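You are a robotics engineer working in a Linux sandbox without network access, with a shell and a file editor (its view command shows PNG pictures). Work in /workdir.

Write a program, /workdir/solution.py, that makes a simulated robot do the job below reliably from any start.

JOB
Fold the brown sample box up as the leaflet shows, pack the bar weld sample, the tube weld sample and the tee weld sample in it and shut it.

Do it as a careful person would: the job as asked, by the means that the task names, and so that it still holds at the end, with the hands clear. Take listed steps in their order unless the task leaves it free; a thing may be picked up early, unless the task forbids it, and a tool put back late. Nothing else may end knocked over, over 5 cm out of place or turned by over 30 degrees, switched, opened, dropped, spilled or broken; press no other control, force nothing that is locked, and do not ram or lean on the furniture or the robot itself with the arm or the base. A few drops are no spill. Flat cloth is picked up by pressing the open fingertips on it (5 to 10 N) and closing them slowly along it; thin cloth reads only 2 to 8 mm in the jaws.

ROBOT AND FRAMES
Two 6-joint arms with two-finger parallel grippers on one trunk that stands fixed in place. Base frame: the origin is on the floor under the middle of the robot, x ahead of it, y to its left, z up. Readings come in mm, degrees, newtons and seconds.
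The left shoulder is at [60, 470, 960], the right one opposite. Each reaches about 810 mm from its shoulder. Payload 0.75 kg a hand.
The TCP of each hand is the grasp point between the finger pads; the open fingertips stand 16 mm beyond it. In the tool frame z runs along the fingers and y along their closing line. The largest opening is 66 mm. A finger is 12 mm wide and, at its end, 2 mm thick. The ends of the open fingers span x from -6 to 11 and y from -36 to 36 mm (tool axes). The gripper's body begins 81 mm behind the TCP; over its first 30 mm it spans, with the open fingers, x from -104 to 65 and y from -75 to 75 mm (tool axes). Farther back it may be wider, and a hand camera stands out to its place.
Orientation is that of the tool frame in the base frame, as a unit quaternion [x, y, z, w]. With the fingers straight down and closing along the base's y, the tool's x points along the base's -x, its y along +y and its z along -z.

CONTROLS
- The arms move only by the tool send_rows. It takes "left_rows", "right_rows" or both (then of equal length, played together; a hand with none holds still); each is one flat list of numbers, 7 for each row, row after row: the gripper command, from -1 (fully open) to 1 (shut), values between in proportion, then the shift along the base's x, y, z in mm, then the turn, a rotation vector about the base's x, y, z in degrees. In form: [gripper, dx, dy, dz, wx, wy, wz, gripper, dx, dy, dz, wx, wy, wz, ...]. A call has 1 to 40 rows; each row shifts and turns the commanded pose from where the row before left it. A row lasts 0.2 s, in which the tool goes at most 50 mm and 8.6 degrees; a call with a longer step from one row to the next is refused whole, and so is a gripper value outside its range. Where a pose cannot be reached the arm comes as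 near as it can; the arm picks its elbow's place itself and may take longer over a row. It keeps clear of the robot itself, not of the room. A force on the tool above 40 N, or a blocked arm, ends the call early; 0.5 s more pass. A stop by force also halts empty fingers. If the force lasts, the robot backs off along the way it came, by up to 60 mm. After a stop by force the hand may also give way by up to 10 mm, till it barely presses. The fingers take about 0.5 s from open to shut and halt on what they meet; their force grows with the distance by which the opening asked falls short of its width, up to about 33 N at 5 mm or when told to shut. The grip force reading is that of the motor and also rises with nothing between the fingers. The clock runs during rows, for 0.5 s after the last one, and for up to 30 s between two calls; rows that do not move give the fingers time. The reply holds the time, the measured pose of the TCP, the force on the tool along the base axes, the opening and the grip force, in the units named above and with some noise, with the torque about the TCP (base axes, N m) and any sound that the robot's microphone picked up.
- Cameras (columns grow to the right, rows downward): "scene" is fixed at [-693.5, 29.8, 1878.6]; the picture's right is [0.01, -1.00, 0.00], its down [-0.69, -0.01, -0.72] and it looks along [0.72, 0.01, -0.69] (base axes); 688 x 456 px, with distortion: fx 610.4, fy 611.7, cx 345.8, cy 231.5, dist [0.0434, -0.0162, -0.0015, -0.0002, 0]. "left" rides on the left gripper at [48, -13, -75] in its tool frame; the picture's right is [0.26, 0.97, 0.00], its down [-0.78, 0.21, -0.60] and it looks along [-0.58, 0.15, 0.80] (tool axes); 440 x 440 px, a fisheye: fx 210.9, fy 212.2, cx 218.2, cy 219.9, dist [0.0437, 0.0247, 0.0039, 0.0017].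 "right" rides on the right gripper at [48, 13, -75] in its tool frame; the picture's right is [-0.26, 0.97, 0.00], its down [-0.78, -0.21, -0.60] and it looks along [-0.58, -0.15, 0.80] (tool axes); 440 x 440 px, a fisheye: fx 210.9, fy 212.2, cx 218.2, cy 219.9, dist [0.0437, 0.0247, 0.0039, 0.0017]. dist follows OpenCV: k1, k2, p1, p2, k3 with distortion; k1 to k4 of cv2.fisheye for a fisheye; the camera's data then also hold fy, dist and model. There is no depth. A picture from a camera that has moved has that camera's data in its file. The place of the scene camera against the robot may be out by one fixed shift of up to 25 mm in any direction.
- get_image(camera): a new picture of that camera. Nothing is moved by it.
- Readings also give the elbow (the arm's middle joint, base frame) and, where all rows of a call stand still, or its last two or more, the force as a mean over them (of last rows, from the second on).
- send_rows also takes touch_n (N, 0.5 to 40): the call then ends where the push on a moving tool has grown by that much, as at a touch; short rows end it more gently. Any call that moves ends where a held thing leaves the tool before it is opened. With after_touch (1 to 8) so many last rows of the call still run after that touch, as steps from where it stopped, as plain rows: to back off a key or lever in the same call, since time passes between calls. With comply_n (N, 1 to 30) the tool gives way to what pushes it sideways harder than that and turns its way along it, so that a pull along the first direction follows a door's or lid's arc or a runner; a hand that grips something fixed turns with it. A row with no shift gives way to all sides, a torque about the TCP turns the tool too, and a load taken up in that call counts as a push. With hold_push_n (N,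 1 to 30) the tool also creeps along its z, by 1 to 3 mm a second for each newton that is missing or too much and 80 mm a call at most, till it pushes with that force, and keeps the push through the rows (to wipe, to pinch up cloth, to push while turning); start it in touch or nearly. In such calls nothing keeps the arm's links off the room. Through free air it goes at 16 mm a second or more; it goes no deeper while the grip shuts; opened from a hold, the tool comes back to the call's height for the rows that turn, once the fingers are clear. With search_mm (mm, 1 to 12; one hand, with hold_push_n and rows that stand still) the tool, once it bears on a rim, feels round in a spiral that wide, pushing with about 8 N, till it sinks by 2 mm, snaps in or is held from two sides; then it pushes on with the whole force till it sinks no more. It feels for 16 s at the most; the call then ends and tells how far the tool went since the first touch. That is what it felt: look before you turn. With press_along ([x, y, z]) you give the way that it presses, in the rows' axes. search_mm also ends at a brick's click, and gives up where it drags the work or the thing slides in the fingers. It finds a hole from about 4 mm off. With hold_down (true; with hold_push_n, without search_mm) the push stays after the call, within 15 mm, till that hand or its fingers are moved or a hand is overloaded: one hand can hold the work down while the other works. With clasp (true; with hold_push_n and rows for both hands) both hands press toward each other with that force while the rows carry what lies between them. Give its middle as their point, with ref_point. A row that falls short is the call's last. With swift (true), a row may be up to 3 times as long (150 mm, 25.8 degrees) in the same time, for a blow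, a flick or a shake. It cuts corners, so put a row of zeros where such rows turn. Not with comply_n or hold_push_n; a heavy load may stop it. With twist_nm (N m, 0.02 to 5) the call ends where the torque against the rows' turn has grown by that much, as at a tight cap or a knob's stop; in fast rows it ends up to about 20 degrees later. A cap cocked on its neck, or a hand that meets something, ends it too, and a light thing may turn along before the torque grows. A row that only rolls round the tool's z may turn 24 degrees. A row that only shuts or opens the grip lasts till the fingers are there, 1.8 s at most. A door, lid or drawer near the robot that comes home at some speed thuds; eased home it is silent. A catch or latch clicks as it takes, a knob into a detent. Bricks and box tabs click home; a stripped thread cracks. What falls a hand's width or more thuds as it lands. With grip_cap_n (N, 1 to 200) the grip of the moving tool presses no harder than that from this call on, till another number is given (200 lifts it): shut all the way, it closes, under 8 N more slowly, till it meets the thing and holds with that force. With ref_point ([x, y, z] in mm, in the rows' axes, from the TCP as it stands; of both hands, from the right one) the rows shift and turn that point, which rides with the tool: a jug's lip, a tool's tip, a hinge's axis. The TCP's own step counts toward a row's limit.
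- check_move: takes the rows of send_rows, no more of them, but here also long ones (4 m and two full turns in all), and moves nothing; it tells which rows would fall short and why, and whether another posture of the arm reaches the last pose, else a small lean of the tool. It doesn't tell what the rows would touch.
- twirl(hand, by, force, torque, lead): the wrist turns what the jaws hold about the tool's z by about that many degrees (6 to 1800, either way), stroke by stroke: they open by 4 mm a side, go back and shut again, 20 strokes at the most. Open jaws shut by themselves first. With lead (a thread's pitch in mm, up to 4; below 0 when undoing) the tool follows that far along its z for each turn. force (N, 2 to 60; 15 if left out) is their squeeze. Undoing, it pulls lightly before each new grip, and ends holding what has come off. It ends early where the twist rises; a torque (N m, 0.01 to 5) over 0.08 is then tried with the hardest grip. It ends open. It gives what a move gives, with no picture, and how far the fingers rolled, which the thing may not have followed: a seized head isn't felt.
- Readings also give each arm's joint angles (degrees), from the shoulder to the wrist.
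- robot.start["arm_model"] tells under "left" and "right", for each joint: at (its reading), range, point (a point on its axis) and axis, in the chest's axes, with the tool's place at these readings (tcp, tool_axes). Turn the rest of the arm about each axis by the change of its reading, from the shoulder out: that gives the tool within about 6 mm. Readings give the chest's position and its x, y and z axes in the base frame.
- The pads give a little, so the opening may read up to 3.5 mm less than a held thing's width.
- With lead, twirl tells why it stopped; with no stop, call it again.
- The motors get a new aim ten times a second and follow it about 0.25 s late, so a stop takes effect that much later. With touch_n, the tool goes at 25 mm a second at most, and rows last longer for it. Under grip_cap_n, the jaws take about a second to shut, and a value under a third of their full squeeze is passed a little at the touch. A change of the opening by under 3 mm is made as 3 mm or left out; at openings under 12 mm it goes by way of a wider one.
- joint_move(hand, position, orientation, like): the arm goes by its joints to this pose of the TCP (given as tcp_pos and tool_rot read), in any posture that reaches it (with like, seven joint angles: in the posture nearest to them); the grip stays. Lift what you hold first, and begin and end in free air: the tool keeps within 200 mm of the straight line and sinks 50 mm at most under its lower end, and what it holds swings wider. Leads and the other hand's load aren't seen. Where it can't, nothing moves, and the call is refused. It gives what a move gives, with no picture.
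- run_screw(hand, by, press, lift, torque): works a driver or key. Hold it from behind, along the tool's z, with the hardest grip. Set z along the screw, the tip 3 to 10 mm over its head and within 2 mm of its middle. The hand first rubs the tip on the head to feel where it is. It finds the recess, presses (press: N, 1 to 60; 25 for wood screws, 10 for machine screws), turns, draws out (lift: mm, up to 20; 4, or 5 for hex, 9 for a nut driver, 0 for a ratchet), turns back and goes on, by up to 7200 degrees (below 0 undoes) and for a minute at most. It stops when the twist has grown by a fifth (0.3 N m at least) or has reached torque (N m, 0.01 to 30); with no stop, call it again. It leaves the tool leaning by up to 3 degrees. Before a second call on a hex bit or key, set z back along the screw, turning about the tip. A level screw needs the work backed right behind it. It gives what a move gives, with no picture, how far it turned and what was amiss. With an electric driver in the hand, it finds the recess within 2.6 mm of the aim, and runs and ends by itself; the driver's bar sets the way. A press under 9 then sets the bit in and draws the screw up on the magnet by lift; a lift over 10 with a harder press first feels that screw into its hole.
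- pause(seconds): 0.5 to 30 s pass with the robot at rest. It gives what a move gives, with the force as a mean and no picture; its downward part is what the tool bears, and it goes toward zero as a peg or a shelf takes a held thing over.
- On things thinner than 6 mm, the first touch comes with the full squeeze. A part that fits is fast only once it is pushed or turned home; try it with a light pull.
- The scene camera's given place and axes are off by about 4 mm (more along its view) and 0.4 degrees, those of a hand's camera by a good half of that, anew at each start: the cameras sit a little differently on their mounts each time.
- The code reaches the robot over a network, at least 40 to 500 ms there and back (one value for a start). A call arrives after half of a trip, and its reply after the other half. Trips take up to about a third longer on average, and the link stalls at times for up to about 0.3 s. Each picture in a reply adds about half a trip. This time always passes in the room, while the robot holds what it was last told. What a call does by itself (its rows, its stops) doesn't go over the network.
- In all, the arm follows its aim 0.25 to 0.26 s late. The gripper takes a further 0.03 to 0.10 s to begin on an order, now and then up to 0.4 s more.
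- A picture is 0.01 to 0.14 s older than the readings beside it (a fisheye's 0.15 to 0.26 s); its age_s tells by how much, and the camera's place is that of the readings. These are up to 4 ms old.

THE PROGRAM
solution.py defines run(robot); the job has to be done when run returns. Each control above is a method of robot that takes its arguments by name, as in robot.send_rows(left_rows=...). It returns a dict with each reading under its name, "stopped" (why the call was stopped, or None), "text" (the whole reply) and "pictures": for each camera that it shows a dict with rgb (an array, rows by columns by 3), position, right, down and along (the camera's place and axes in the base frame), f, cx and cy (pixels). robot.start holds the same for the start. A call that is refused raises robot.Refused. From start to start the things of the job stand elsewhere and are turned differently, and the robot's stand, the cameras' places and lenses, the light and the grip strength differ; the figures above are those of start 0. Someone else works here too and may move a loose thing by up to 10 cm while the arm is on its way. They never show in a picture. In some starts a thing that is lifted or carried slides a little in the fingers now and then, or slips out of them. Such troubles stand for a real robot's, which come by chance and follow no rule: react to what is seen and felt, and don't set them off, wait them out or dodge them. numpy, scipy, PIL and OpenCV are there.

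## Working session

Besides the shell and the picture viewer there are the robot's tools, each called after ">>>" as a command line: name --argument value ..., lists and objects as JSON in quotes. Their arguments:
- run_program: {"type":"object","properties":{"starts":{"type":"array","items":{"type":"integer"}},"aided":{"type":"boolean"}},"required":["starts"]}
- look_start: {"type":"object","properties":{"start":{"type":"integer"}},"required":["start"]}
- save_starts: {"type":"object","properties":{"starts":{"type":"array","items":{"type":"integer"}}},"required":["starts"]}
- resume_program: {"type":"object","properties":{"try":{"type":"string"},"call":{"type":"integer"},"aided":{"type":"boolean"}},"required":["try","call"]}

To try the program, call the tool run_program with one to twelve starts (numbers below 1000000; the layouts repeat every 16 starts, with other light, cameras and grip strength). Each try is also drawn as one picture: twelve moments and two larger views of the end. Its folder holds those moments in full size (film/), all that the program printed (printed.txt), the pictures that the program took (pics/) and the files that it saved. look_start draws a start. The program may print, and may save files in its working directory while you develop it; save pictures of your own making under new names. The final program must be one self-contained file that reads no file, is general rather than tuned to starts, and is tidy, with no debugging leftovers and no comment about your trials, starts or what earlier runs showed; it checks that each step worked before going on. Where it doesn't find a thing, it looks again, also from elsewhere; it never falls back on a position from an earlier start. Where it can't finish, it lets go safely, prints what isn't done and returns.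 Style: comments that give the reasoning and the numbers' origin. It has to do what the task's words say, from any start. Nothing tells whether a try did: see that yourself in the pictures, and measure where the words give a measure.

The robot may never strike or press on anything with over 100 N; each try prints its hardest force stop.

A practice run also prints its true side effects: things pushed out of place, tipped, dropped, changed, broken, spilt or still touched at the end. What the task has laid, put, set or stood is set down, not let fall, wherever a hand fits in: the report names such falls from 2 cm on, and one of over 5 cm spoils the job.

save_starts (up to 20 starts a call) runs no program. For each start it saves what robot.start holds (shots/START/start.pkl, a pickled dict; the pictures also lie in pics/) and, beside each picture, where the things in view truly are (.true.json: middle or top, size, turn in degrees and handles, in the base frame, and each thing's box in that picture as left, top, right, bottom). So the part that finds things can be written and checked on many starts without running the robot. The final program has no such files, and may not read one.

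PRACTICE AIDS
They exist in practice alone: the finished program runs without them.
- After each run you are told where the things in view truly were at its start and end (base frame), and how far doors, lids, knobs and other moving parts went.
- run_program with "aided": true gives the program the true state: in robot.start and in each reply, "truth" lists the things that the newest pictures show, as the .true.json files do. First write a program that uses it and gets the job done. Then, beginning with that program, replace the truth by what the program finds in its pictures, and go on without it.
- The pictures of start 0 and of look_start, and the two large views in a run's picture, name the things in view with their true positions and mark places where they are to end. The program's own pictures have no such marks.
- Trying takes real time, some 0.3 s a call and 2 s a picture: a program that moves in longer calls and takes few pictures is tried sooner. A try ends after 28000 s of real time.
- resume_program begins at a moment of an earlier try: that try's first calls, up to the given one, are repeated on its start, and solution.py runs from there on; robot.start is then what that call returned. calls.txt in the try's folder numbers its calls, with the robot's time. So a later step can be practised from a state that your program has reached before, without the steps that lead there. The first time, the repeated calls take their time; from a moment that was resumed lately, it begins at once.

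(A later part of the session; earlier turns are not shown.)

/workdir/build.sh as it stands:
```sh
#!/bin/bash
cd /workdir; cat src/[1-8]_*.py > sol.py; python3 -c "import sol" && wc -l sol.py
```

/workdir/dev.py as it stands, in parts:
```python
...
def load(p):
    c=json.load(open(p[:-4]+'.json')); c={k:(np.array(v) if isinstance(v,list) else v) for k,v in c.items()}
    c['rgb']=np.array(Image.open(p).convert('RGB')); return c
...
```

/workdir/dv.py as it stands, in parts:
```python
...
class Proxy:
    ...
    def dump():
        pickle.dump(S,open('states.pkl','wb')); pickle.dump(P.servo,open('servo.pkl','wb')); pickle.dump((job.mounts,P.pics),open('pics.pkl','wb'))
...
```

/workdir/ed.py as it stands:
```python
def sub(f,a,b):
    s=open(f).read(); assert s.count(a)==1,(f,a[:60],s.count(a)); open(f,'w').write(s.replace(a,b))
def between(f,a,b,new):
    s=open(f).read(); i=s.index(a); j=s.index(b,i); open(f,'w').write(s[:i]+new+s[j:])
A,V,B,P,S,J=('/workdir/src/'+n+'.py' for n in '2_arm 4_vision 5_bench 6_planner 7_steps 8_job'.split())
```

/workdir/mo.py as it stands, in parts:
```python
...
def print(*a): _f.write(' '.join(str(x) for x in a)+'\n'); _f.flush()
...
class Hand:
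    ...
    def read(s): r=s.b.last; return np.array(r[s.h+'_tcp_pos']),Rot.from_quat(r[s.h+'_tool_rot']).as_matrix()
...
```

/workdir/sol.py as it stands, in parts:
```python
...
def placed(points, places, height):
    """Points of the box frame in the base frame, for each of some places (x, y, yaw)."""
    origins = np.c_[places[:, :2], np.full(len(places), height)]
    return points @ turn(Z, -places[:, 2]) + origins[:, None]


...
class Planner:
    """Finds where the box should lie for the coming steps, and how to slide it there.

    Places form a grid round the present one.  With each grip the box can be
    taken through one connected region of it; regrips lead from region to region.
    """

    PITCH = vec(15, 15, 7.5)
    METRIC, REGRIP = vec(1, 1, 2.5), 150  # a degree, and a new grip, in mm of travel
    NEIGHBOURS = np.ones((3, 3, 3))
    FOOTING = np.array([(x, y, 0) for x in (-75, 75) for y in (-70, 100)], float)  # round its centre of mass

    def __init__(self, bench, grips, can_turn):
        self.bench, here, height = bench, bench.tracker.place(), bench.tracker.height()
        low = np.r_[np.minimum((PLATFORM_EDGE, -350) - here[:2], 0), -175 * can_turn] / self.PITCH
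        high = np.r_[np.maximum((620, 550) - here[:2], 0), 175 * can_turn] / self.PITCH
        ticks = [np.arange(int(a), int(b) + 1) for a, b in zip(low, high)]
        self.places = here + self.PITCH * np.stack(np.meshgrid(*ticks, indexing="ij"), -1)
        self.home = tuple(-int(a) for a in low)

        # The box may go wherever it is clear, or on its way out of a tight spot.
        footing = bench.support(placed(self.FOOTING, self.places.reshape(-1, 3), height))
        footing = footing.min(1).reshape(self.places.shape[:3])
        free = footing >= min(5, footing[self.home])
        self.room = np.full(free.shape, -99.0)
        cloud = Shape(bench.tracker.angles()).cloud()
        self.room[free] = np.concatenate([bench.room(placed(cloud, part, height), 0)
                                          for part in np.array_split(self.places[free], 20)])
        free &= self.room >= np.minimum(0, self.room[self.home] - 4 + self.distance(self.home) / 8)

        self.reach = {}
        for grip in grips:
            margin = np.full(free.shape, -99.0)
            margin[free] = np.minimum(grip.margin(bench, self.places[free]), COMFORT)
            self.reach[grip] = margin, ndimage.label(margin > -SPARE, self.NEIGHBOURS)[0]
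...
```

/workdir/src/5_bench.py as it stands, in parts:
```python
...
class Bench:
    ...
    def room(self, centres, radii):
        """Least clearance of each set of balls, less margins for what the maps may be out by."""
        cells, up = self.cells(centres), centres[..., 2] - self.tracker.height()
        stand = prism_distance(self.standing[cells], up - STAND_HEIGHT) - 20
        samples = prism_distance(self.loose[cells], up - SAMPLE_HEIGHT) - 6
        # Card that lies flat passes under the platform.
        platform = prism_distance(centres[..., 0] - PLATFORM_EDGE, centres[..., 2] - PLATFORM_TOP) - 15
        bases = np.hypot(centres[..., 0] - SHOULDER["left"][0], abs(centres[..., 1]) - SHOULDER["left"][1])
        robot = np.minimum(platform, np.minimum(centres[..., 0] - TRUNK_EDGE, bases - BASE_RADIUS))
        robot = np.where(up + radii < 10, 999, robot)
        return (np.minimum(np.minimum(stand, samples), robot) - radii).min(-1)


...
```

```bash
cd /workdir && cat st.py | head -20; python3 - <<'E'
import pickle,numpy as np
np.set_printoptions(suppress=True,precision=0,linewidth=200)
for s in (15,6,11):
    S=pickle.load(open(f'runs/059_start{s}/states.pkl','rb')); last=None
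    for n,st in S.items():
        cur=[np.r_[x[0],x[1:]].round() for x in st['bench'][2]]
        if last is None or len(cur)!=len(last): print(s,n,*cur)
        last=cur
E
./o 059_start6 trace | awk '/^[0-9]/{n=$1} n>=128 && n<=137' | cut -c1-120;  ./o 059_start11 trace | awk '/^[0-9]/{n=$1} n>=424 && n<=433' | cut -c1-120
```

```text
"""load a saved harness state into a fake job (dev)"""
from fk import *
def load_state(run,n):
    S=pickle.load(open(f'/workdir/runs/{run}/states.pkl','rb')); st=S[n]; rb=Fake(0); rb.start=st['start']; rb.r={**st['readings'],'text':'','stopped':None}; job=Job(rb)
    job.tracker.__dict__.update(pickle.loads(st['tracker'])); b=job.bench=Bench.__new__(Bench); b.tracker=job.tracker; b.inside,b.standing=(x.astype('f4') for x in st['bench'][:2]); b.set_samples([Sample(*x) for x in st['bench'][2]])
    for h,d in pickle.loads(st['arms']).items(): job.arms[h].__dict__.update(d)
    job.link.readings=rb.r; job.busy=st['busy']; job.steps=job.steps[-st['left']:]; job.steps[0].__dict__.update(st['step']); return job
15 40 [ 500. -231.   91.   84.   24.] [ 557. -279.  114.   71.   35.] [ 364. -334.  173.   72.   31.]
15 309 [ 500. -231.   91.   84.   24.] [ 557. -279.  114.   71.   35.] [ 364. -334.  173.   72.   31.] [248. 170. 114.  65.  24.]
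15 458 [ 500. -231.   91.   84.   24.] [ 557. -279.  114.   71.   35.] [ 364. -334.  173.   72.   31.]
15 489 [ 557. -279.  114.   71.   35.] [ 364. -334.  173.   72.   31.]
15 506 [ 357. -330.  172.   64.   26.]
15 525
6 40 [ 420. -106.  139.   70.   37.] [524. -26.  66.  84.  24.] [612. -73. 157.  68.  24.]
6 528 [618. -71. 159.  66.  24.] [510. -57.  81.  84.  21.]
6 546 [617. -71. 156.  67.  26.]
6 558
6 567 [627. -55. 169.  65.  24.]
6 580
6 587 [631. -25. 171.  68.  26.]
6 600
6 609 [ 630.    1. -177.   69.   26.]
11 39 [393. -88. 133.  83.  25.] [ 475. -157.  112.   70.   34.] [ 594. -101. -176.   69.   25.]
11 471 [ 449. -134.  138.  133.   43.] [ 594. -104. -178.   70.   26.]
11 491 [ 449. -134.  138.  133.   43.]
11 504 [ 414. -107.  114.   83.   21.] [ 480. -155.  112.   66.   35.]
11 521 [ 480. -155.  112.   66.   35.]
11 553
128 view_of:1993 pic30 
#   look 128 @397,111,90 e3,3,1 lbe=86(-1)
# [128] 251s rbe#1
#   move l 394,114,91 > 334,144,23
129 travel:1933 r e0,-3,1 F-1,-7,4 g65.8 
130 travel:1933 l e1,0,-1 F-5,-11,-4 g26.0 
131 confirm:2026 pic31 
#  confirm @397,111,90 e4,3,1 rbe=-9(-1)
132 come:1199 l e1,-0,0 F-0,-1,3 g26.0 
133 grip:1211 l e0,0,-0 F1,-1,5 g1.8 
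134 carry:1248 l e0,-0,0 F8,9,3 g1.8 @=337,138,23 tub=510,-66,750,80
135 let_go:1221 l e1,-0,-0 F-3,6,3 g19.5 
136 let_go:1222 l e0,1,-1 F-0,-1,-6 g19.5 
137 travel:1933 l e1,0,-1 F4,-9,1 g65.5 
424 travel:1933 l e2,1,-1 F1,-0,-5 g66.0 
425 view_of:1993 pic71 
#   look 425 @456,87,26 e-4,-6,-2 flap=66(-0)
# [425] 948s BendBack#1
#   move l 455,80,24 > 425,245,174
426 travel:1933 l e2,-0,1 F-8,14,1 g26.0 
427 confirm:2026 pic72 
#  confirm @456,87,26 e-3,-4,-1 bw=-0(-0)
428 come:1199 l e1,-1,1 F1,-1,3 g26.0 
429 grip:1211 l e1,-0,-0 F-0,0,5 g2.1 
430 carry:1248 l e2,-1,1 F3,-3,-4 g2.1 @=425,252,175 tub=421,-110,750,-65
431 carry:1248 l e1,0,1 F2,-3,-4 g2.1 @=424,253,175
432 let_go:1221 l e-2,-0,1 F-6,4,-5 g20.0 
433 let_go:1222 l e-1,-0,-1 F0,-0,-6 g20.0 
```

```bash
cd /workdir && python3 - <<'E'
import pickle
for s in (6,12,15):
    S=pickle.load(open(f'runs/059_start{s}/states.pkl','rb')); st=S[min(S)]; pickle.dump(tuple(x.astype('f4') for x in st['bench'][:2]),open(f'maps/{s}.pkl','wb'))
from ed import *
sub(B,'''        # Card that lies flat passes under the platform.
''','''        # Card that lies flat passes under the platform, which is 35 mm above the bench.
''')
sub(B,"up + radii < 10","up + radii < 25")
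sub(P,"bench.room(placed(cloud, part, height), 0)","bench.room(placed(cloud, part, height), self.SWEEP)")
sub(P,"    NEIGHBOURS = np.ones","    SWEEP = 8                               # mm that the card may cut a corner by between two places\n    NEIGHBOURS = np.ones")
E
./build.sh; cat > all.sh <<'E'
#!/bin/bash
cd /workdir; export OMP_NUM_THREADS=1 OPENBLAS_NUM_THREADS=1; seq 0 15 | xargs -P2 -I{} sh -c 'python3 fk.py {} > /tmp/fk{}.txt 2>&1'
for n in $(seq 0 15); do python3 - $n <<'F'
import sys,re; t=open(f'/tmp/fk{sys.argv[1]}.txt').read(); w=t.split()
low=[];st=''
for x in w:
    if x[0]=='|': st=x
    m=re.fullmatch(r'[lr]+(-?\d+)',x)
    if m and int(m[1])<3: low.append(st+m[1])
print(*w[:2],'moves',t.count(' >'),'slides',t.count('SLIDE'),*low,re.sub('!The box is folded.*','ok',t[t.find('!'):].strip())[:200])
F
done
E
chmod +x all.sh; ./all.sh
```

```text
2282 sol.py
0 595s moves 13 slides 8 !To roll the inner wall over and latch it: the box does not go where it is moved; looking again. !Stopped: the box cannot be brought within reach. Not done: roll the inner wall over and latch it; fold
1 922s moves 9 slides 0 ok
2 974s moves 11 slides 0 ok
3 1004s moves 11 slides 0 |rbe1 |lw2 ok
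4 970s moves 9 slides 0 ok
5 953s moves 10 slides 0 ok
6 1018s moves 11 slides 1 ok
7 894s moves 7 slides 0 |rfe1 ok
8 898s moves 7 slides 0 ok
9 904s moves 8 slides 0 ok
10 1081s moves 16 slides 3 |lbe2 |B0 ok
11 966s moves 10 slides 0 |lfe1 ok
12 900s moves 7 slides 0 |lw0 !To fold up the right wing: the left arm would fall short; looking again. >l(436,69,21) l49 l41 |f l33 l20 |B >l(432,180,-7) l36 |P >l(356,102,-20) r35 r30 r13 |S lr34 ok
13 890s moves 7 slides 0 |rbe2 ok
14 958s moves 9 slides 0 ok
15 910s moves 9 slides 0 ok
```

```bash
cd /workdir; ls; cat all.sh; cat cfg.txt; cat /tmp/fk0.txt | cut -c1-220 | tail -60
```

```text
__pycache__
all.sh
an1.py
an2.py
an3.py
an4.py
build.sh
cfg.txt
dev.py
dv.py
e1.py
ed.py
exp.py
fake.py
fk.py
hc.py
hue.py
jm.py
kin.py
lib.py
maps
maps.py
mo.py
o
old
ops.py
out.txt
pics
pv.py
runs
s
sb.py
sheet.py
shots
sol.py
solution.py
src
st.py
start0
stub.py
sv.py
sv2.py
tv.py
tv2.py
tv3.py
v
#!/bin/bash
cd /workdir; export OMP_NUM_THREADS=1 OPENBLAS_NUM_THREADS=1; seq 0 15 | xargs -P2 -I{} sh -c 'python3 fk.py {} > /tmp/fk{}.txt 2>&1'
for n in $(seq 0 15); do python3 - $n <<'F'
import sys,re; t=open(f'/tmp/fk{sys.argv[1]}.txt').read(); w=t.split()
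low=[];st=''
for x in w:
    if x[0]=='|': st=x
    m=re.fullmatch(r'[lr]+(-?\d+)',x)
    if m and int(m[1])<3: low.append(st+m[1])
print(*w[:2],'moves',t.count(' >'),'slides',t.count('SLIDE'),*low,re.sub('!The box is folded.*','ok',t[t.find('!'):].strip())[:200])
F
done
056_start11
0 595s 239c cpu24 |rs >l(328,284,-118) l31 l4 |ls >l(334,165,-155) l57 l33 |lbe lr7 |rbe >l(378,40,-156) rl31 |lfe lr17 |rfe >l(412,52,-164) lr13 |iw l21 l6 |fw >l(396,72,-192) l16 |L >r(495,-71,-153) SLIDEl(558,15>558,2
```

```bash
cd /workdir; cat src/8_job.py
```

```text
# ------------------------------------------------------------------ the job

DOWN = tool_axes(-Z, Y)
OTHER = dict(zip(SIDES, SIDES[::-1]))
HIGH = 1060          # fingertips at this height pass over the leaflet's stand
LOOK_DISTANCE = 320  # from here a hand's camera takes in the whole blank


def overhead(side, x, y, lean=0, spin=0):
    """A pose high over the bench, given for the left hand and mirrored for the right."""
    tip = vec(x, y if side == "left" else -y, HIGH)
    out = unit((tip - SHOULDER[side]) * (1, 1, 0))
    return Pose(tip, turn(np.cross(out, Z), lean) @ DOWN @ turn(Z, spin))


# Between them these views, from both hands, cover the bench as far as the arms reach.
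SURVEY = ((330, 80, 0), (450, 120, 20), (440, 330, 25), (330, 400, 0))


class Job:
    """Runs the steps in their order, and does the looking and travelling for them."""

    def __init__(self, robot):
        self.link, self.tracker, self.bench = Link(robot), Tracker(), None
        self.arms = {side: Arm(self.link, side) for side in SIDES}
        self.mounts = {}
        for side, arm in self.arms.items():
            (tcp, tool), (eye, axes) = arm.reading(), camera_pose(robot.start["pictures"][side])
            self.mounts[side] = (eye - tcp) @ tool - TIP, tool.T @ axes
        self.busy = "left"  # the hand that last worked at the box
        self.caution = 0    # mm of margin asked for on top, after a move has fallen short
        self.alarms = 0     # close views that did not fit, since an action last went through
        self.searches = self.slides = 0
        self.viewpoints = {side: [] for side in SIDES}  # joint angles of the latest looks
        self.stages = [  # within a stage the order is free
            [Fold(self, f"{side} side") for side in SIDES],
            [TurnEar(self, side, end) for end in ("back", "front") for side in SIDES],
            # The inner wall must stand about upright for the jaws to span it and the front wall.
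            # Only in the middle do the fingers pass between the ears.
            [Fold(self, "inner wall", goal=79, peak=145, width=46.5, spots=[0])],
            [RaiseFront(self)], [Latch(self)],
            # The wings must stand steep enough to pass inside the sides.  The flap is left
            # to spring outward, for its rubbing on the inner wall is what keeps the lid shut.
            [*(Fold(self, f"{side} wing", goal=81, peak=146) for side in SIDES), Fold(self, "flap", goal=52, peak=114)],
            [BendBack(self)], [Pack(self)], [Shut(self)]]
        self.steps = list(itertools.chain(*self.stages))  # those still to do

    # Moving

    def hand_room(self, arm, tips, tools, load=0):
        """Clearance of a hand, in each of some poses, from everything known; load is a held thing's radius."""
        balls, radii = np.concatenate([hand_balls(tips, tools, OPEN), tips[:, None]], 1), np.r_[HAND_RADII, load]
        other = self.arms[OTHER[arm.side]].aimed()
        apart = norm(balls[:, :, None] - hand_balls(other.tip, other.tool, other.gap)) - HAND_RADII
        room = (apart.min(2) - radii).min(1) - HAND_GAP
        if self.bench:
            above = (balls[..., 2] - radii).min(1) - self.tracker.height()
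            room = np.min([room, above, self.bench.room(balls, radii),
                           cloud_room(balls, radii, self.tracker.shape().cloud())], 0)
        return room

    def travel(self, arm, pose, rest=0, load=0):
        """Go to a pose by the joints: directly if that is clear, else over the top."""
        arm.regain_command()
        arm.bias, arm.push = np.zeros(6), NO_FORCE

        def raised(end, height):
            tip = np.maximum(end.tip, (-np.inf, -np.inf, self.tracker.height() + height))
            return nearest_joints(arm.side, tip, end.tool)

        def clearance(route):
            marks = [forward(arm.side, a + (b - a) * t) for a, b in zip([arm.aim] + route, route)
                     for t in steps(abs(b - a).max() / 6)]
            tips, tools = (np.array([mark[k] for mark in marks]) for k in (0, 1))
            return min(self.hand_room(arm, tips, tools, load).min(), 20)

        goal = raised(pose, 0)
        routes = [[goal]] + [[raised(arm.aimed(), height), raised(pose, height), goal]
                             for height in (90, 140, 220, HIGH - BENCH_HEIGHT)]
        route = max(enumerate(routes), key=lambda item: clearance(item[1]) - 2 * item[0])[1]
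        arm.gap, start = pose.gap, arm.aim
        try:
            arm.send(arm.sweep(route), rest, cap=FULL_GRIP)
        except Setback:
            arm.send(arm.sweep([(arm.aim + start) / 2]))  # back the way it came, out of the tight spot
            raise

    def park(self, arm):
        pose = overhead(arm.side, 300, 520)
        if norm(arm.aimed().tip - pose.tip) > 10:
            self.travel(arm, pose)

    def make_room(self, *sides):
        self.busy = sides[0]
        if len(sides) == 1:
            self.park(self.arms[OTHER[sides[0]]])

    def withdraw(self):
        """Let go and back off from wherever the hands are, the one on top first."""
        for arm in sorted(self.arms.values(), key=lambda arm: -arm.aimed().tip[2]):
            pose = arm.aimed()
            if pose.tip[2] < self.tracker.height() + 200:
                arm.gap, arm.push = min(OPEN, arm.opening() + 18), NO_FORCE
                route = [nearest_joints(arm.side, backed(pose, 30).tip + up * Z, pose.tool) for up in (5, 80)]
                try:
                    arm.send([arm.order(arm.aim)], rest=2, cap=FULL_GRIP)
                    arm.send(arm.sweep(route))
                except Setback as setback:
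                    print(f"While backing off: {setback}.")

    # Looking

    def picture(self, arm):
        picture = self.link.robot.get_image(camera=arm.side)["pictures"][arm.side]
        return self.tracker.corrected(View(arm.side, picture, self.mounts[arm.side], arm.opening()))

    def adopt_offsets(self):
        for side, arm in self.arms.items():
            arm.offsets = self.tracker.mean[ERRORS[side]][:6].copy()

    def view_of(self, arm, unlike=()):
        """A picture that takes in most of the box from above, unlike those from some joint angles."""
        cloud, wobble, mount = self.tracker.shape().cloud(), self.tracker.wobble(), self.mounts[arm.side]
        doubt = (wobble ** 2).sum(1)
        out = unit((cloud.mean(0) - SHOULDER[arm.side]) * (1, 1, 0))
        tilt, bearing, spin, ahead, drawn = np.array([
            (*slant, spin, ahead, drawn) for spin in range(0, 360, 30) for ahead in (0, 60) for drawn in (0, 0.5)
            for slant in ((0, 0), (15, 0), (30, 0), (25, 70), (25, -70), (45, 0), (45, 35), (45, -35))], float).T
        focus = cloud.mean(0) + np.outer(drawn, doubt @ cloud / doubt.sum() - cloud.mean(0))
        tools = turn(Z, bearing) @ turn(np.cross(out, Z), tilt) @ DOWN @ turn(Z, spin)
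        tips = focus - tools @ (LOOK_DISTANCE * Z + mount[0]) + tools[..., 0] * ahead[:, None]
        q = inverse(arm.side, tips, tools)
        # A crease in doubt is measured only where its panel would move across the line of sight.
        seen = in_sight(cloud, tips, tools, mount, OPEN)
        telling = norm(np.cross(unit(cloud - (tips + tools @ mount[0])[:, None]), wobble))
        merit = 600 * seen.mean(1) + 300 * (seen * telling) @ np.sqrt(doubt) / (doubt.sum() + 20)
        if len(unlike):
            merit += norm((q[:, None] - np.array(unlike)) * (3, 3, 2, 1.5, 2, 0.7)).min(1) - tilt
        else:
            merit -= abs(q - arm.aim).max(1) / 2 + 4 * tilt
        merit += 50 * np.minimum(0, np.minimum(joint_margin(q) - 5, self.hand_room(arm, tips, tools) - 25))
        self.travel(arm, Pose(tips[merit.argmax()], tools[merit.argmax()]), rest=2)
        return self.picture(arm)

    def glance(self, arm, unlike, reaches):
        """Take a view and update the tracker from it; return it if that has worked."""
        try:
            view = self.view_of(arm, unlike)
        except Setback as setback:
            print(f"On the way to a viewpoint: {setback}.")
            return None
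        if not any(self.tracker.observe(view, reach) for reach in reaches):
            return None
        self.adopt_offsets()
        self.bench.spot_samples(view)
        return view

    def look(self, afresh=False):
        """Find the box again and measure its creases; look from elsewhere till that works."""
        self.tracker.may_have_moved()
        arm = self.arms[self.busy]
        tried = self.viewpoints[arm.side] = self.viewpoints[arm.side][-2:] * afresh
        for attempt in range(6):
            if attempt == 3:  # perhaps other creases have changed than were meant to
                self.tracker.outcomes = [{}]
                self.tracker.doubt([name for name, angle in self.tracker.angles().items() if angle > 10])
            view = self.glance(arm, tried, (55, 150))
            tried.append(arm.aim)
            if view:
                return view
            self.park(self.arms[OTHER[arm.side]])
        raise GiveUp("the box is not to be recognised")

    def confirm(self, arm):
        """From close by, put the box's place right; someone may even have moved it."""
        if not self.tracker.confirm(self.picture(arm)):
            self.alarms += 1
            if self.alarms <= 2:  # after two fresh looks at the box, it is the close view that misleads
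                raise Setback("the box is not where it was seen")
        self.adopt_offsets()

    def overviews(self, spin=0):
        for arm in self.arms.values():
            self.make_room(arm.side)
            for spot in SURVEY:
                self.travel(arm, overhead(arm.side, *spot, spin), rest=2)
                yield self.picture(arm)

    def survey(self):
        """Find the blank, calibrate both arms on it, and map the bench."""
        for arm in self.arms.values():
            arm.regain_command()
            pose = arm.aimed()
            arm.send(arm.sweep([nearest_joints(arm.side, np.maximum(pose.tip, (-np.inf, -np.inf, HIGH)), pose.tool)]))
        for _ in range(3):
            views, self.tracker = list(self.overviews()), Tracker()
            if self.tracker.find_blank(views):
                break
        else:
            raise GiveUp("the flat box was not found")
        self.adopt_offsets()
        self.bench = Bench(self.tracker, views)
        for arm in self.arms[self.busy], self.arms[OTHER[self.busy]]:
            self.make_room(arm.side)
            taken = [view.joints for view in views if view.side == arm.side]
            for _ in range(4):
                views.append(self.glance(arm, taken, (30,)) or self.look())
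                taken.append(arm.aim)
        self.bench = Bench(self.tracker, views)
        if len(self.bench.samples) < Pack.COUNT:
            self.search(Pack.COUNT)
        self.choose_first_side()

    def search(self, count):
        """Look the bench over till so many samples are known, the fingers each time hiding another part."""
        self.searches += 1
        for view in self.overviews(spin=(0, 60, -60)[self.searches % 3]):
            self.bench.spot_samples(view)
            if len(self.bench.samples) >= count:
                break

    def samples_in_tray(self):
        """The x, in the box frame, of each sample that shows in the tray."""
        self.make_room(self.busy)
        view, (x, y, yaw) = self.look(), self.tracker.place()
        grid = bench_grid(2, self.tracker.height() + CARD, 130, vec(x, y), vec(x, y))
        inside = (abs((grid - (x, y, 0)) @ turn(Z, yaw))[..., :2] < (FLOOR_X, FLOOR_Y)).all(-1)
        return [(blob.centre - (x, y)) @ (cos(yaw), sin(yaw)) for blob in grey_blobs(view, grid, inside)]

    # Running the steps

    def margins(self, need):
        return ease(need, self.bench, self.tracker.place()[None])[:, 0] if need else np.zeros(0)

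    def plan_move(self, need):
        """The grip and path of the first move toward a place that suits a need, and that place."""
        planner = Planner(self.bench, *box_grips(self.tracker.angles()))
        later = [other for step in self.steps if not step.done() for other in step.needs()]
        goal = planner.target([need] + later, self.caution + 3)
        if goal is None:
            raise OutOfReach()
        return *planner.first_leg(goal), planner.places[goal]

    def clear_the_way(self, need):
        """Slide aside the sample that most keeps the box from a place that suits a need."""
        if not self.bench.samples or self.slides >= 8:
            raise OutOfReach()
        with self.bench.without(self.bench.samples):
            places = np.array([self.tracker.place()])
            if self.margins(need).max() < self.caution:
                _, path, goal = self.plan_move(need)
                places = np.r_[path, [goal]]
            option = need[ease(need, self.bench, places[-1:]).argmax()]
        height = self.tracker.height()
        swept = [placed(Shape(self.tracker.angles()).cloud(), places, height).reshape(-1, 3)]
        swept += [placed(way.balls - np.outer(way.radii, Z), places[-1:], height)[0] for way in option
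                  if isinstance(way, Way)]
        swept = np.concatenate(swept)
        gaps = [norm(swept - (*sample.centre, height)).min() for sample in self.bench.samples]
        if min(gaps) > 70:
            raise OutOfReach()
        self.slides += 1
        slide_sample(self, self.bench.samples[np.argmin(gaps)], swept)

    def arrange(self, need, park=True):
        """Slide the box, if need be, to where an option can be done; return that option's hands."""
        if not need:
            raise OutOfReach()
        for _ in range(8):
            margins = self.margins(need)
            if margins.max() >= self.caution:
                # Options are listed by preference; an equally safe earlier one wins.
                option = need[np.minimum(margins, self.caution + 15).argmax()]
                if park:
                    self.make_room(*(way.side for way in option))
                return [Hand(self, way) for way in option]
            try:
                grip, path, _ = self.plan_move(need)
            except OutOfReach:
                self.clear_the_way(need)
                continue
            self.make_room(grip.side)
            (carry if box_grips(self.tracker.angles())[1] else drag)(Hand(self, grip), path)
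            self.look()
        raise Setback("the box does not go where it is moved")

    def attempt(self, step):
        """One try at a step, ending with a look at how it went."""
        if step.tries == step.patience:
            raise GiveUp(f"it did not work in {step.tries} tries")
        step.tries += 1
        try:
            step.act()
            self.alarms = 0
            self.look()
        except OutOfReach:
            # Let the others of its stage go first, and make do with a little less margin.
            stage = next(stage for stage in self.stages if step in stage)
            left = sum(other in stage for other in self.steps)
            step.tries, self.caution = step.tries - 1, self.caution - 6 / left
            if self.caution < -16:
                raise GiveUp("the box cannot be brought within reach") from None
            self.steps.insert(left - 1, self.steps.pop(0))
        except Setback as setback:
            print(f"To {step.title}: {setback}; looking again.")
            self.caution = max(self.caution, 0) + 12 * ("short" in str(setback))
            self.withdraw()
            self.tracker.doubt(step.creases)
            self.look(afresh=True)

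    def choose_first_side(self):
        """The flat blank can be slid but not turned, so begin with a side that is easy as it lies."""
        planner = Planner(self.bench, *box_grips(self.tracker.angles()))
        places = planner.places[planner.hops < 99]
        self.steps[:2] = sorted(self.steps[:2], key=lambda side: -min(20, ease(side.bending, self.bench, places).max()))

    def run(self):
        try:
            self.survey()
            while self.steps:
                if self.steps[0].done():
                    self.steps.pop(0).close()
                    self.caution = 0
                else:
                    self.attempt(self.steps[0])
            print("The box is folded, packed and shut.")
        except (Setback, GiveUp) as trouble:
            print(f"Stopped: {trouble}. Not done: {'; '.join(step.title for step in self.steps)}.")
            self.withdraw()
        for arm in self.arms.values():
            try:
                self.park(arm)
            except Setback as setback:
                print(f"The {arm.side} hand is not parked: {setback}.")


def run(robot):
    Job(robot).run()
```

```bash
cd /workdir; cat src/6_planner.py
```

```text
# ---------------------------------------------------------------- planning

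COMFORT = 30   # mm of margin worth moving the box for: a step shoves it by about that much
SPARE = 5      # mm that a hand may be short of its margin while it only carries the box
HAND_GAP = 8   # between the hands' balls; at this the robot lets them work side by side


def placed(points, places, height):
    """Points of the box frame in the base frame, for each of some places (x, y, yaw)."""
    origins = np.c_[places[:, :2], np.full(len(places), height)]
    return points @ turn(Z, -places[:, 2]) + origins[:, None]


def moved(pose, origin, axes):
    return Pose(origin + axes @ pose.tip, axes @ pose.tool, pose.gap, axes @ pose.push)


def lifted(pose, shift):
    return pose._replace(tip=pose.tip + shift, push=NO_FORCE)


class Way:
    """One hand's part in a step: a frame on the box, and key poses of its motion in that frame.

    flip is -1 for the hand turned by half about its fingers.  cloud holds
    points that the card will sweep.
    """

    def __init__(self, side, flip, keys, origin=np.zeros(3), heading=0, cloud=np.zeros((0, 3))):
        self.side, self.flip, self.keys = side, vec(flip, flip, 1), keys
        self.origin, self.axes = origin, turn(Z, heading)
        keys = [self.in_box(key) for key in keys]
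        self.tips, self.tools = np.array([k.tip for k in keys]), np.array([k.tool for k in keys])
        self.balls = np.concatenate([hand_balls(k.tip, k.tool, k.gap) for k in keys] + [cloud])
        self.radii = np.r_[np.tile(HAND_RADII, len(keys)), np.zeros(len(cloud))]

    def in_box(self, pose):
        return moved(pose._replace(tool=pose.tool * self.flip), self.origin, self.axes)

    def margin(self, bench, places):
        """For each place of the box, the mm to spare against joint limits and obstacles."""
        height = bench.tracker.height()
        q = inverse(self.side, placed(self.tips, places, height), turn(Z, places[:, 2:]) @ self.tools)
        margin = joint_margin(q).min(1)
        margin[(abs(np.diff(q, axis=1)) > 150).any((1, 2))] = -99  # a joint would have to unwind
        near = margin > -20
        room = bench.room(placed(self.balls, places[near], height), self.radii)
        backed = bench.support(placed(self.origin[None], places[near], height))[:, 0] - 15
        margin[near] = np.minimum(margin[near], np.minimum(room, backed))
        return margin

    def gap_to(self, other):
        return (norm(self.balls[:, None] - other.balls) - self.radii[:, None] - other.radii).min()


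class Berth:
    """The room that a hand needs for some poses on the bench, which the box must leave free."""

    def __init__(self, side, poses, cloud):
        self.side, self.tree = side, cKDTree(cloud)
        self.balls = np.concatenate([hand_balls(pose.tip, pose.tool, pose.gap) for pose in poses])
        self.radii = np.tile(HAND_RADII, len(poses))

    def margin(self, bench, places):
        origins = placed(np.zeros((1, 3)), places, bench.tracker.height())
        in_box = (self.balls - origins) @ turn(Z, places[:, 2])
        return (self.tree.query(in_box, distance_upper_bound=150)[0] - self.radii).min(1).clip(max=99) - 5


def ways(*frame, **more):
    return [Way(side, flip, *frame, **more) for side in SIDES for flip in (1, -1)]


# A need lists the options for a step; an option has one way for each hand that takes part.

def alone(choices):
    return [(way,) for way in choices]


def together(firsts, seconds):
    return [(a, b) for a in firsts for b in seconds if a.side != b.side and a.gap_to(b) > HAND_GAP]


def ease(need, bench, places):
    """The margin of each option (rows) at each place (columns)."""
    margins = {way: way.margin(bench, places) for way in set(itertools.chain(*need))}
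    return np.array([np.min([margins[way] for way in option], 0) for option in need])


class Planner:
    """Finds where the box should lie for the coming steps, and how to slide it there.

    Places form a grid round the present one.  With each grip the box can be
    taken through one connected region of it; regrips lead from region to region.
    """

    PITCH = vec(15, 15, 7.5)
    METRIC, REGRIP = vec(1, 1, 2.5), 150  # a degree, and a new grip, in mm of travel
    SWEEP = 8                               # mm that the card may cut a corner by between two places
    NEIGHBOURS = np.ones((3, 3, 3))
    FOOTING = np.array([(x, y, 0) for x in (-75, 75) for y in (-70, 100)], float)  # round its centre of mass

    def __init__(self, bench, grips, can_turn):
        self.bench, here, height = bench, bench.tracker.place(), bench.tracker.height()
        low = np.r_[np.minimum((PLATFORM_EDGE, -350) - here[:2], 0), -175 * can_turn] / self.PITCH
        high = np.r_[np.maximum((620, 550) - here[:2], 0), 175 * can_turn] / self.PITCH
        ticks = [np.arange(int(a), int(b) + 1) for a, b in zip(low, high)]
        self.places = here + self.PITCH * np.stack(np.meshgrid(*ticks, indexing="ij"), -1)
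        self.home = tuple(-int(a) for a in low)

        # The box may go wherever it is clear, or on its way out of a tight spot.
        footing = bench.support(placed(self.FOOTING, self.places.reshape(-1, 3), height))
        footing = footing.min(1).reshape(self.places.shape[:3])
        free = footing >= min(5, footing[self.home])
        self.room = np.full(free.shape, -99.0)
        cloud = Shape(bench.tracker.angles()).cloud()
        self.room[free] = np.concatenate([bench.room(placed(cloud, part, height), self.SWEEP)
                                          for part in np.array_split(self.places[free], 20)])
        free &= self.room >= np.minimum(0, self.room[self.home] - 4 + self.distance(self.home) / 8)

        self.reach = {}
        for grip in grips:
            margin = np.full(free.shape, -99.0)
            margin[free] = np.minimum(grip.margin(bench, self.places[free]), COMFORT)
            self.reach[grip] = margin, ndimage.label(margin > -SPARE, self.NEIGHBOURS)[0]
        # For each place, how many grips it takes to get there, and the margin of the last.
        self.hops, self.hold = np.full(free.shape, 99), np.full(free.shape, -99.0)
        self.hops[self.home], self.hold[self.home] = 0, COMFORT
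        for hop in range(1, 5):
            earlier = self.hops < hop
            for margin, labels in self.reach.values():
                new = np.isin(labels, labels[earlier]) & (labels > 0) & ~earlier
                self.hops[new], self.hold[new] = hop, np.maximum(self.hold, margin)[new]

    def distance(self, cell):
        return norm((self.places - self.places[cell]) * self.METRIC)

    def target(self, needs, least):
        """The cell for the first need that leaves least to do for the later ones, or None."""
        cells = np.argwhere((self.hops < 99) & (self.hops > 0))
        margin = ease(needs[0], self.bench, self.places[tuple(cells.T)]).max(0)
        if not (margin >= least).any():
            return None
        fit = cells[margin >= np.clip(margin.max() - 8, least, least + COMFORT)]
        fit = fit[::len(fit) // 400 + 1]
        # Work back from the last need over a sample of the places.  Costs are in mm of travel.
        places = self.places[tuple(np.r_[fit, cells[::len(cells) // 800 + 1]].T)]
        moves = self.REGRIP + norm((places[:, None] - places) * self.METRIC)
        cost = np.zeros(len(places))
        for need in needs[:0:-1]:
            cost += np.clip(COMFORT - ease(need, self.bench, places).max(0), 0, 60) ** 2 / 8
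            cost = np.minimum(cost, (moves + cost).min(1))
        now = self.distance(self.home) + self.REGRIP * self.hops - 3 * np.minimum(self.room, 40) - 2 * self.hold
        return tuple(fit[(cost[:len(fit)] + now[tuple(fit.T)]).argmin()])

    def first_leg(self, goal):
        """The grip for the first part of the way to a cell, and the places passed with it."""
        while True:
            legs, detour = [], self.distance(goal) / 20
            for grip, (margin, labels) in self.reach.items():
                region = (labels == labels[goal]) & (labels > 0)
                merit = np.where(region & (self.hops < self.hops[goal]),
                                 np.minimum(np.minimum(margin, self.hold), margin[goal]) - detour, -np.inf)
                legs.append((merit.max(), np.unravel_index(merit.argmax(), merit.shape), grip, region))
            _, start, grip, region = max(legs, key=lambda leg: leg[0])
            if start == self.home:
                return grip, self.path(region, goal)
            goal = start

    def path(self, region, goal):
        """Spread a wave from the goal, then walk back through it as straight as can be."""
        waves = [self.distance(goal) == 0]
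        while not waves[-1][self.home]:
            waves.append(ndimage.binary_dilation(waves[-1], self.NEIGHBOURS, mask=region))
        cell, path = np.array(self.home), []
        for left in range(len(waves) - 1, 0, -1):
            near = np.argwhere(waves[left - 1])
            near = near[abs(near - cell).max(1) <= 1]
            cell = near[norm(near - cell - (goal - cell) / left).argmin()]
            path.append(self.places[tuple(cell)])
        return path
```

```bash
cd /workdir; cat /tmp/fk0.txt | tr ' ' '\n' | tr '\n' ' ' | fold -w 200; echo; cat fk.py
```

```text
0 595s 239c cpu24 |rs >l(328,284,-118) l31 l4 |ls >l(334,165,-155) l57 l33 |lbe lr7 |rbe >l(378,40,-156) rl31 |lfe lr17 |rfe >l(412,52,-164) lr13 |iw l21 l6 |fw >l(396,72,-192) l16 |L >r(495,-71,-153)
 SLIDEl(558,15>558,205) >r(495,-71,-153) SLIDEr(570,-138>570,-208) >r(495,-71,-153) SLIDEl(372,21>242,96) >r(495,-71,-153) SLIDEr(570,-208>619,-257) >r(495,-71,-153) SLIDEr(619,-257>570,-208) >r(495,-
71,-153) SLIDEr(570,-208>619,-257) >r(495,-71,-153) SLIDEr(619,-257>570,-208) >r(495,-71,-153) SLIDEr(570,-208>619,-257) !To roll the inner wall over and latch it: the box does not go where it is move
d; looking again. !Stopped: the box cannot be brought within reach. Not done: roll the inner wall over and latch it; fold up the  
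"""dry run of planner and steps on saved bench maps (dev only)"""
import sys,traceback,os; from tv import *; import sol
def truth(s):
    T={}
    for f in glob.glob(f'/workdir/shots/{s}/pics/*.true.json'):
        for t in json.load(open(f))['things']: T[t['name']]=t
    return T
class Fake:
    class Refused(Exception): pass
    def __init__(s,n): s.start=pickle.load(open(f'/workdir/shots/{n}/start.pkl','rb')); s.r=dict(s.start); s.r['text']=''; s.t=0; s.n=0
    def rep(s,dt): s.t+=dt+.3; s.n+=1; return dict(s.r)
    def joint_move(s,hand,position,orientation,like): return s.rep(1)
    def pause(s,seconds): return s.rep(seconds)
    def send_rows(s,grip_cap_n=None,**kw):
        (k,rows),=kw.items(); h=k[:-5]; rows=np.reshape(rows,(-1,7)); assert len(rows)<=40 and norm(rows[:,1:4]).max()<=50 and norm(rows[:,4:]).max()<=8.6
        p=vec(*s.r[h+'_tcp_pos']); R=Rotation.from_quat(s.r[h+'_tool_rot']).as_matrix()
        for r in rows: p=p+r[1:4]; R=turn_by(r[4:])@R
        s.r[h+'_tcp_pos']=p; s.r[h+'_tool_rot']=Rotation.from_matrix(R).as_quat(); s.r[h+'_finger_gap']=max(33*(1-r[0]),s.grip); return s.rep(.5+.2*len(rows))
    grip=2
_p=Raise.pinch
def pinch(s,*a,**k):
    rb=s.job.link.robot; g=rb.grip; rb.grip=s.span
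    try: _p(s,*a,**k)
    finally: rb.grip=g
Raise.pinch=pinch
def dry(n,verbose=True,seed=0):
    rng=np.random.default_rng(seed); rb=Fake(n); j=Job(rb); T=truth(n); b=T['brown sample box']; j.tracker.mean[PLACE]=*b['centre'][:2],b['yaw']; log=[]
    j.bench=Bench.__new__(Bench); j.bench.tracker=j.tracker; j.bench.inside,j.bench.standing=pickle.load(open(f'/workdir/maps/{n}.pkl','rb'))
    j.bench.set_samples([Sample(vec(*t['centre'][:2]),t['yaw'],t['size'][0]+6,t['size'][1]+8) for k,t in T.items() if 'weld' in k])
    j.survey=lambda:[j.park(a) for a in j.arms.values()]+[j.choose_first_side()]; j.confirm=lambda a:None; j.picture=lambda a:None; j.bench.spot_samples=lambda v:j.bench.samples; j.samples_in_tray=lambda:[]
    def look(afresh=False): j.view_of(j.arms[j.busy]); j.tracker.outcomes=[{}]; j.tracker.mean[PLACE]+=rng.normal(size=3)*(3,3,.7)
    Shut.looks_shut=lambda s,afresh:True; SS=sol.slide_sample
    def ss(job,sample,swept):
        old=[tuple(x.centre) for x in job.bench.samples]; SS(job,sample,swept); new=[x.centre for x in job.bench.samples if tuple(x.centre) not in old][0]; log.append(f'SLIDE{job.busy[0]}({sample.centre[0]:.0f},{sample.centre[1]:.0f}>{new[0]:.0f},{new[1]:.0f})')
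    sol.slide_sample=ss
    j.look=look; Hand.check_grip=lambda s,w:None; Arm.trim=lambda s,t=0:None; fs=Job.attempt; j.search=lambda n:None; P=Planner.first_leg; A=Job.arrange
    def leg(s,goal):
        g,p=P(s,goal); log.append(f'>{g.side[0]}({p[-1][0]:.0f},{p[-1][1]:.0f},{p[-1][2]:.0f})'); return g,p
    def arrange(need,park=True):
        hs=A(j,need,park); log.append(''.join(h.arm.side[0] for h in hs[:1 if not park else 2])+f'{j.margins(need).max():.0f}'); return hs
    def step(st):
        rb.grip=10 if isinstance(st,(Latch,Pack)) else 2; log.append('')==0 or getattr(j,'last',0) is st or setattr(j,'last',st) or log.append('|'+''.join(w[0] for w in getattr(st,'name',type(st).__name__).split())); fs(j,st)
    Planner.first_leg=leg; j.attempt=step; j.arrange=arrange; sol.print=lambda s:log.append('!'+s[:110]); t0=time.time()
    try: j.run()
    except Exception: log.append(traceback.format_exc()[-330:])
    sol.slide_sample=SS; Planner.first_leg=P; print(n,f'{rb.t:.0f}s {rb.n}c cpu{time.time()-t0:.0f}',' '.join(filter(None,log))); return j
if __name__=='__main__':
    for n in sys.argv[1:]: dry(int(n))
```

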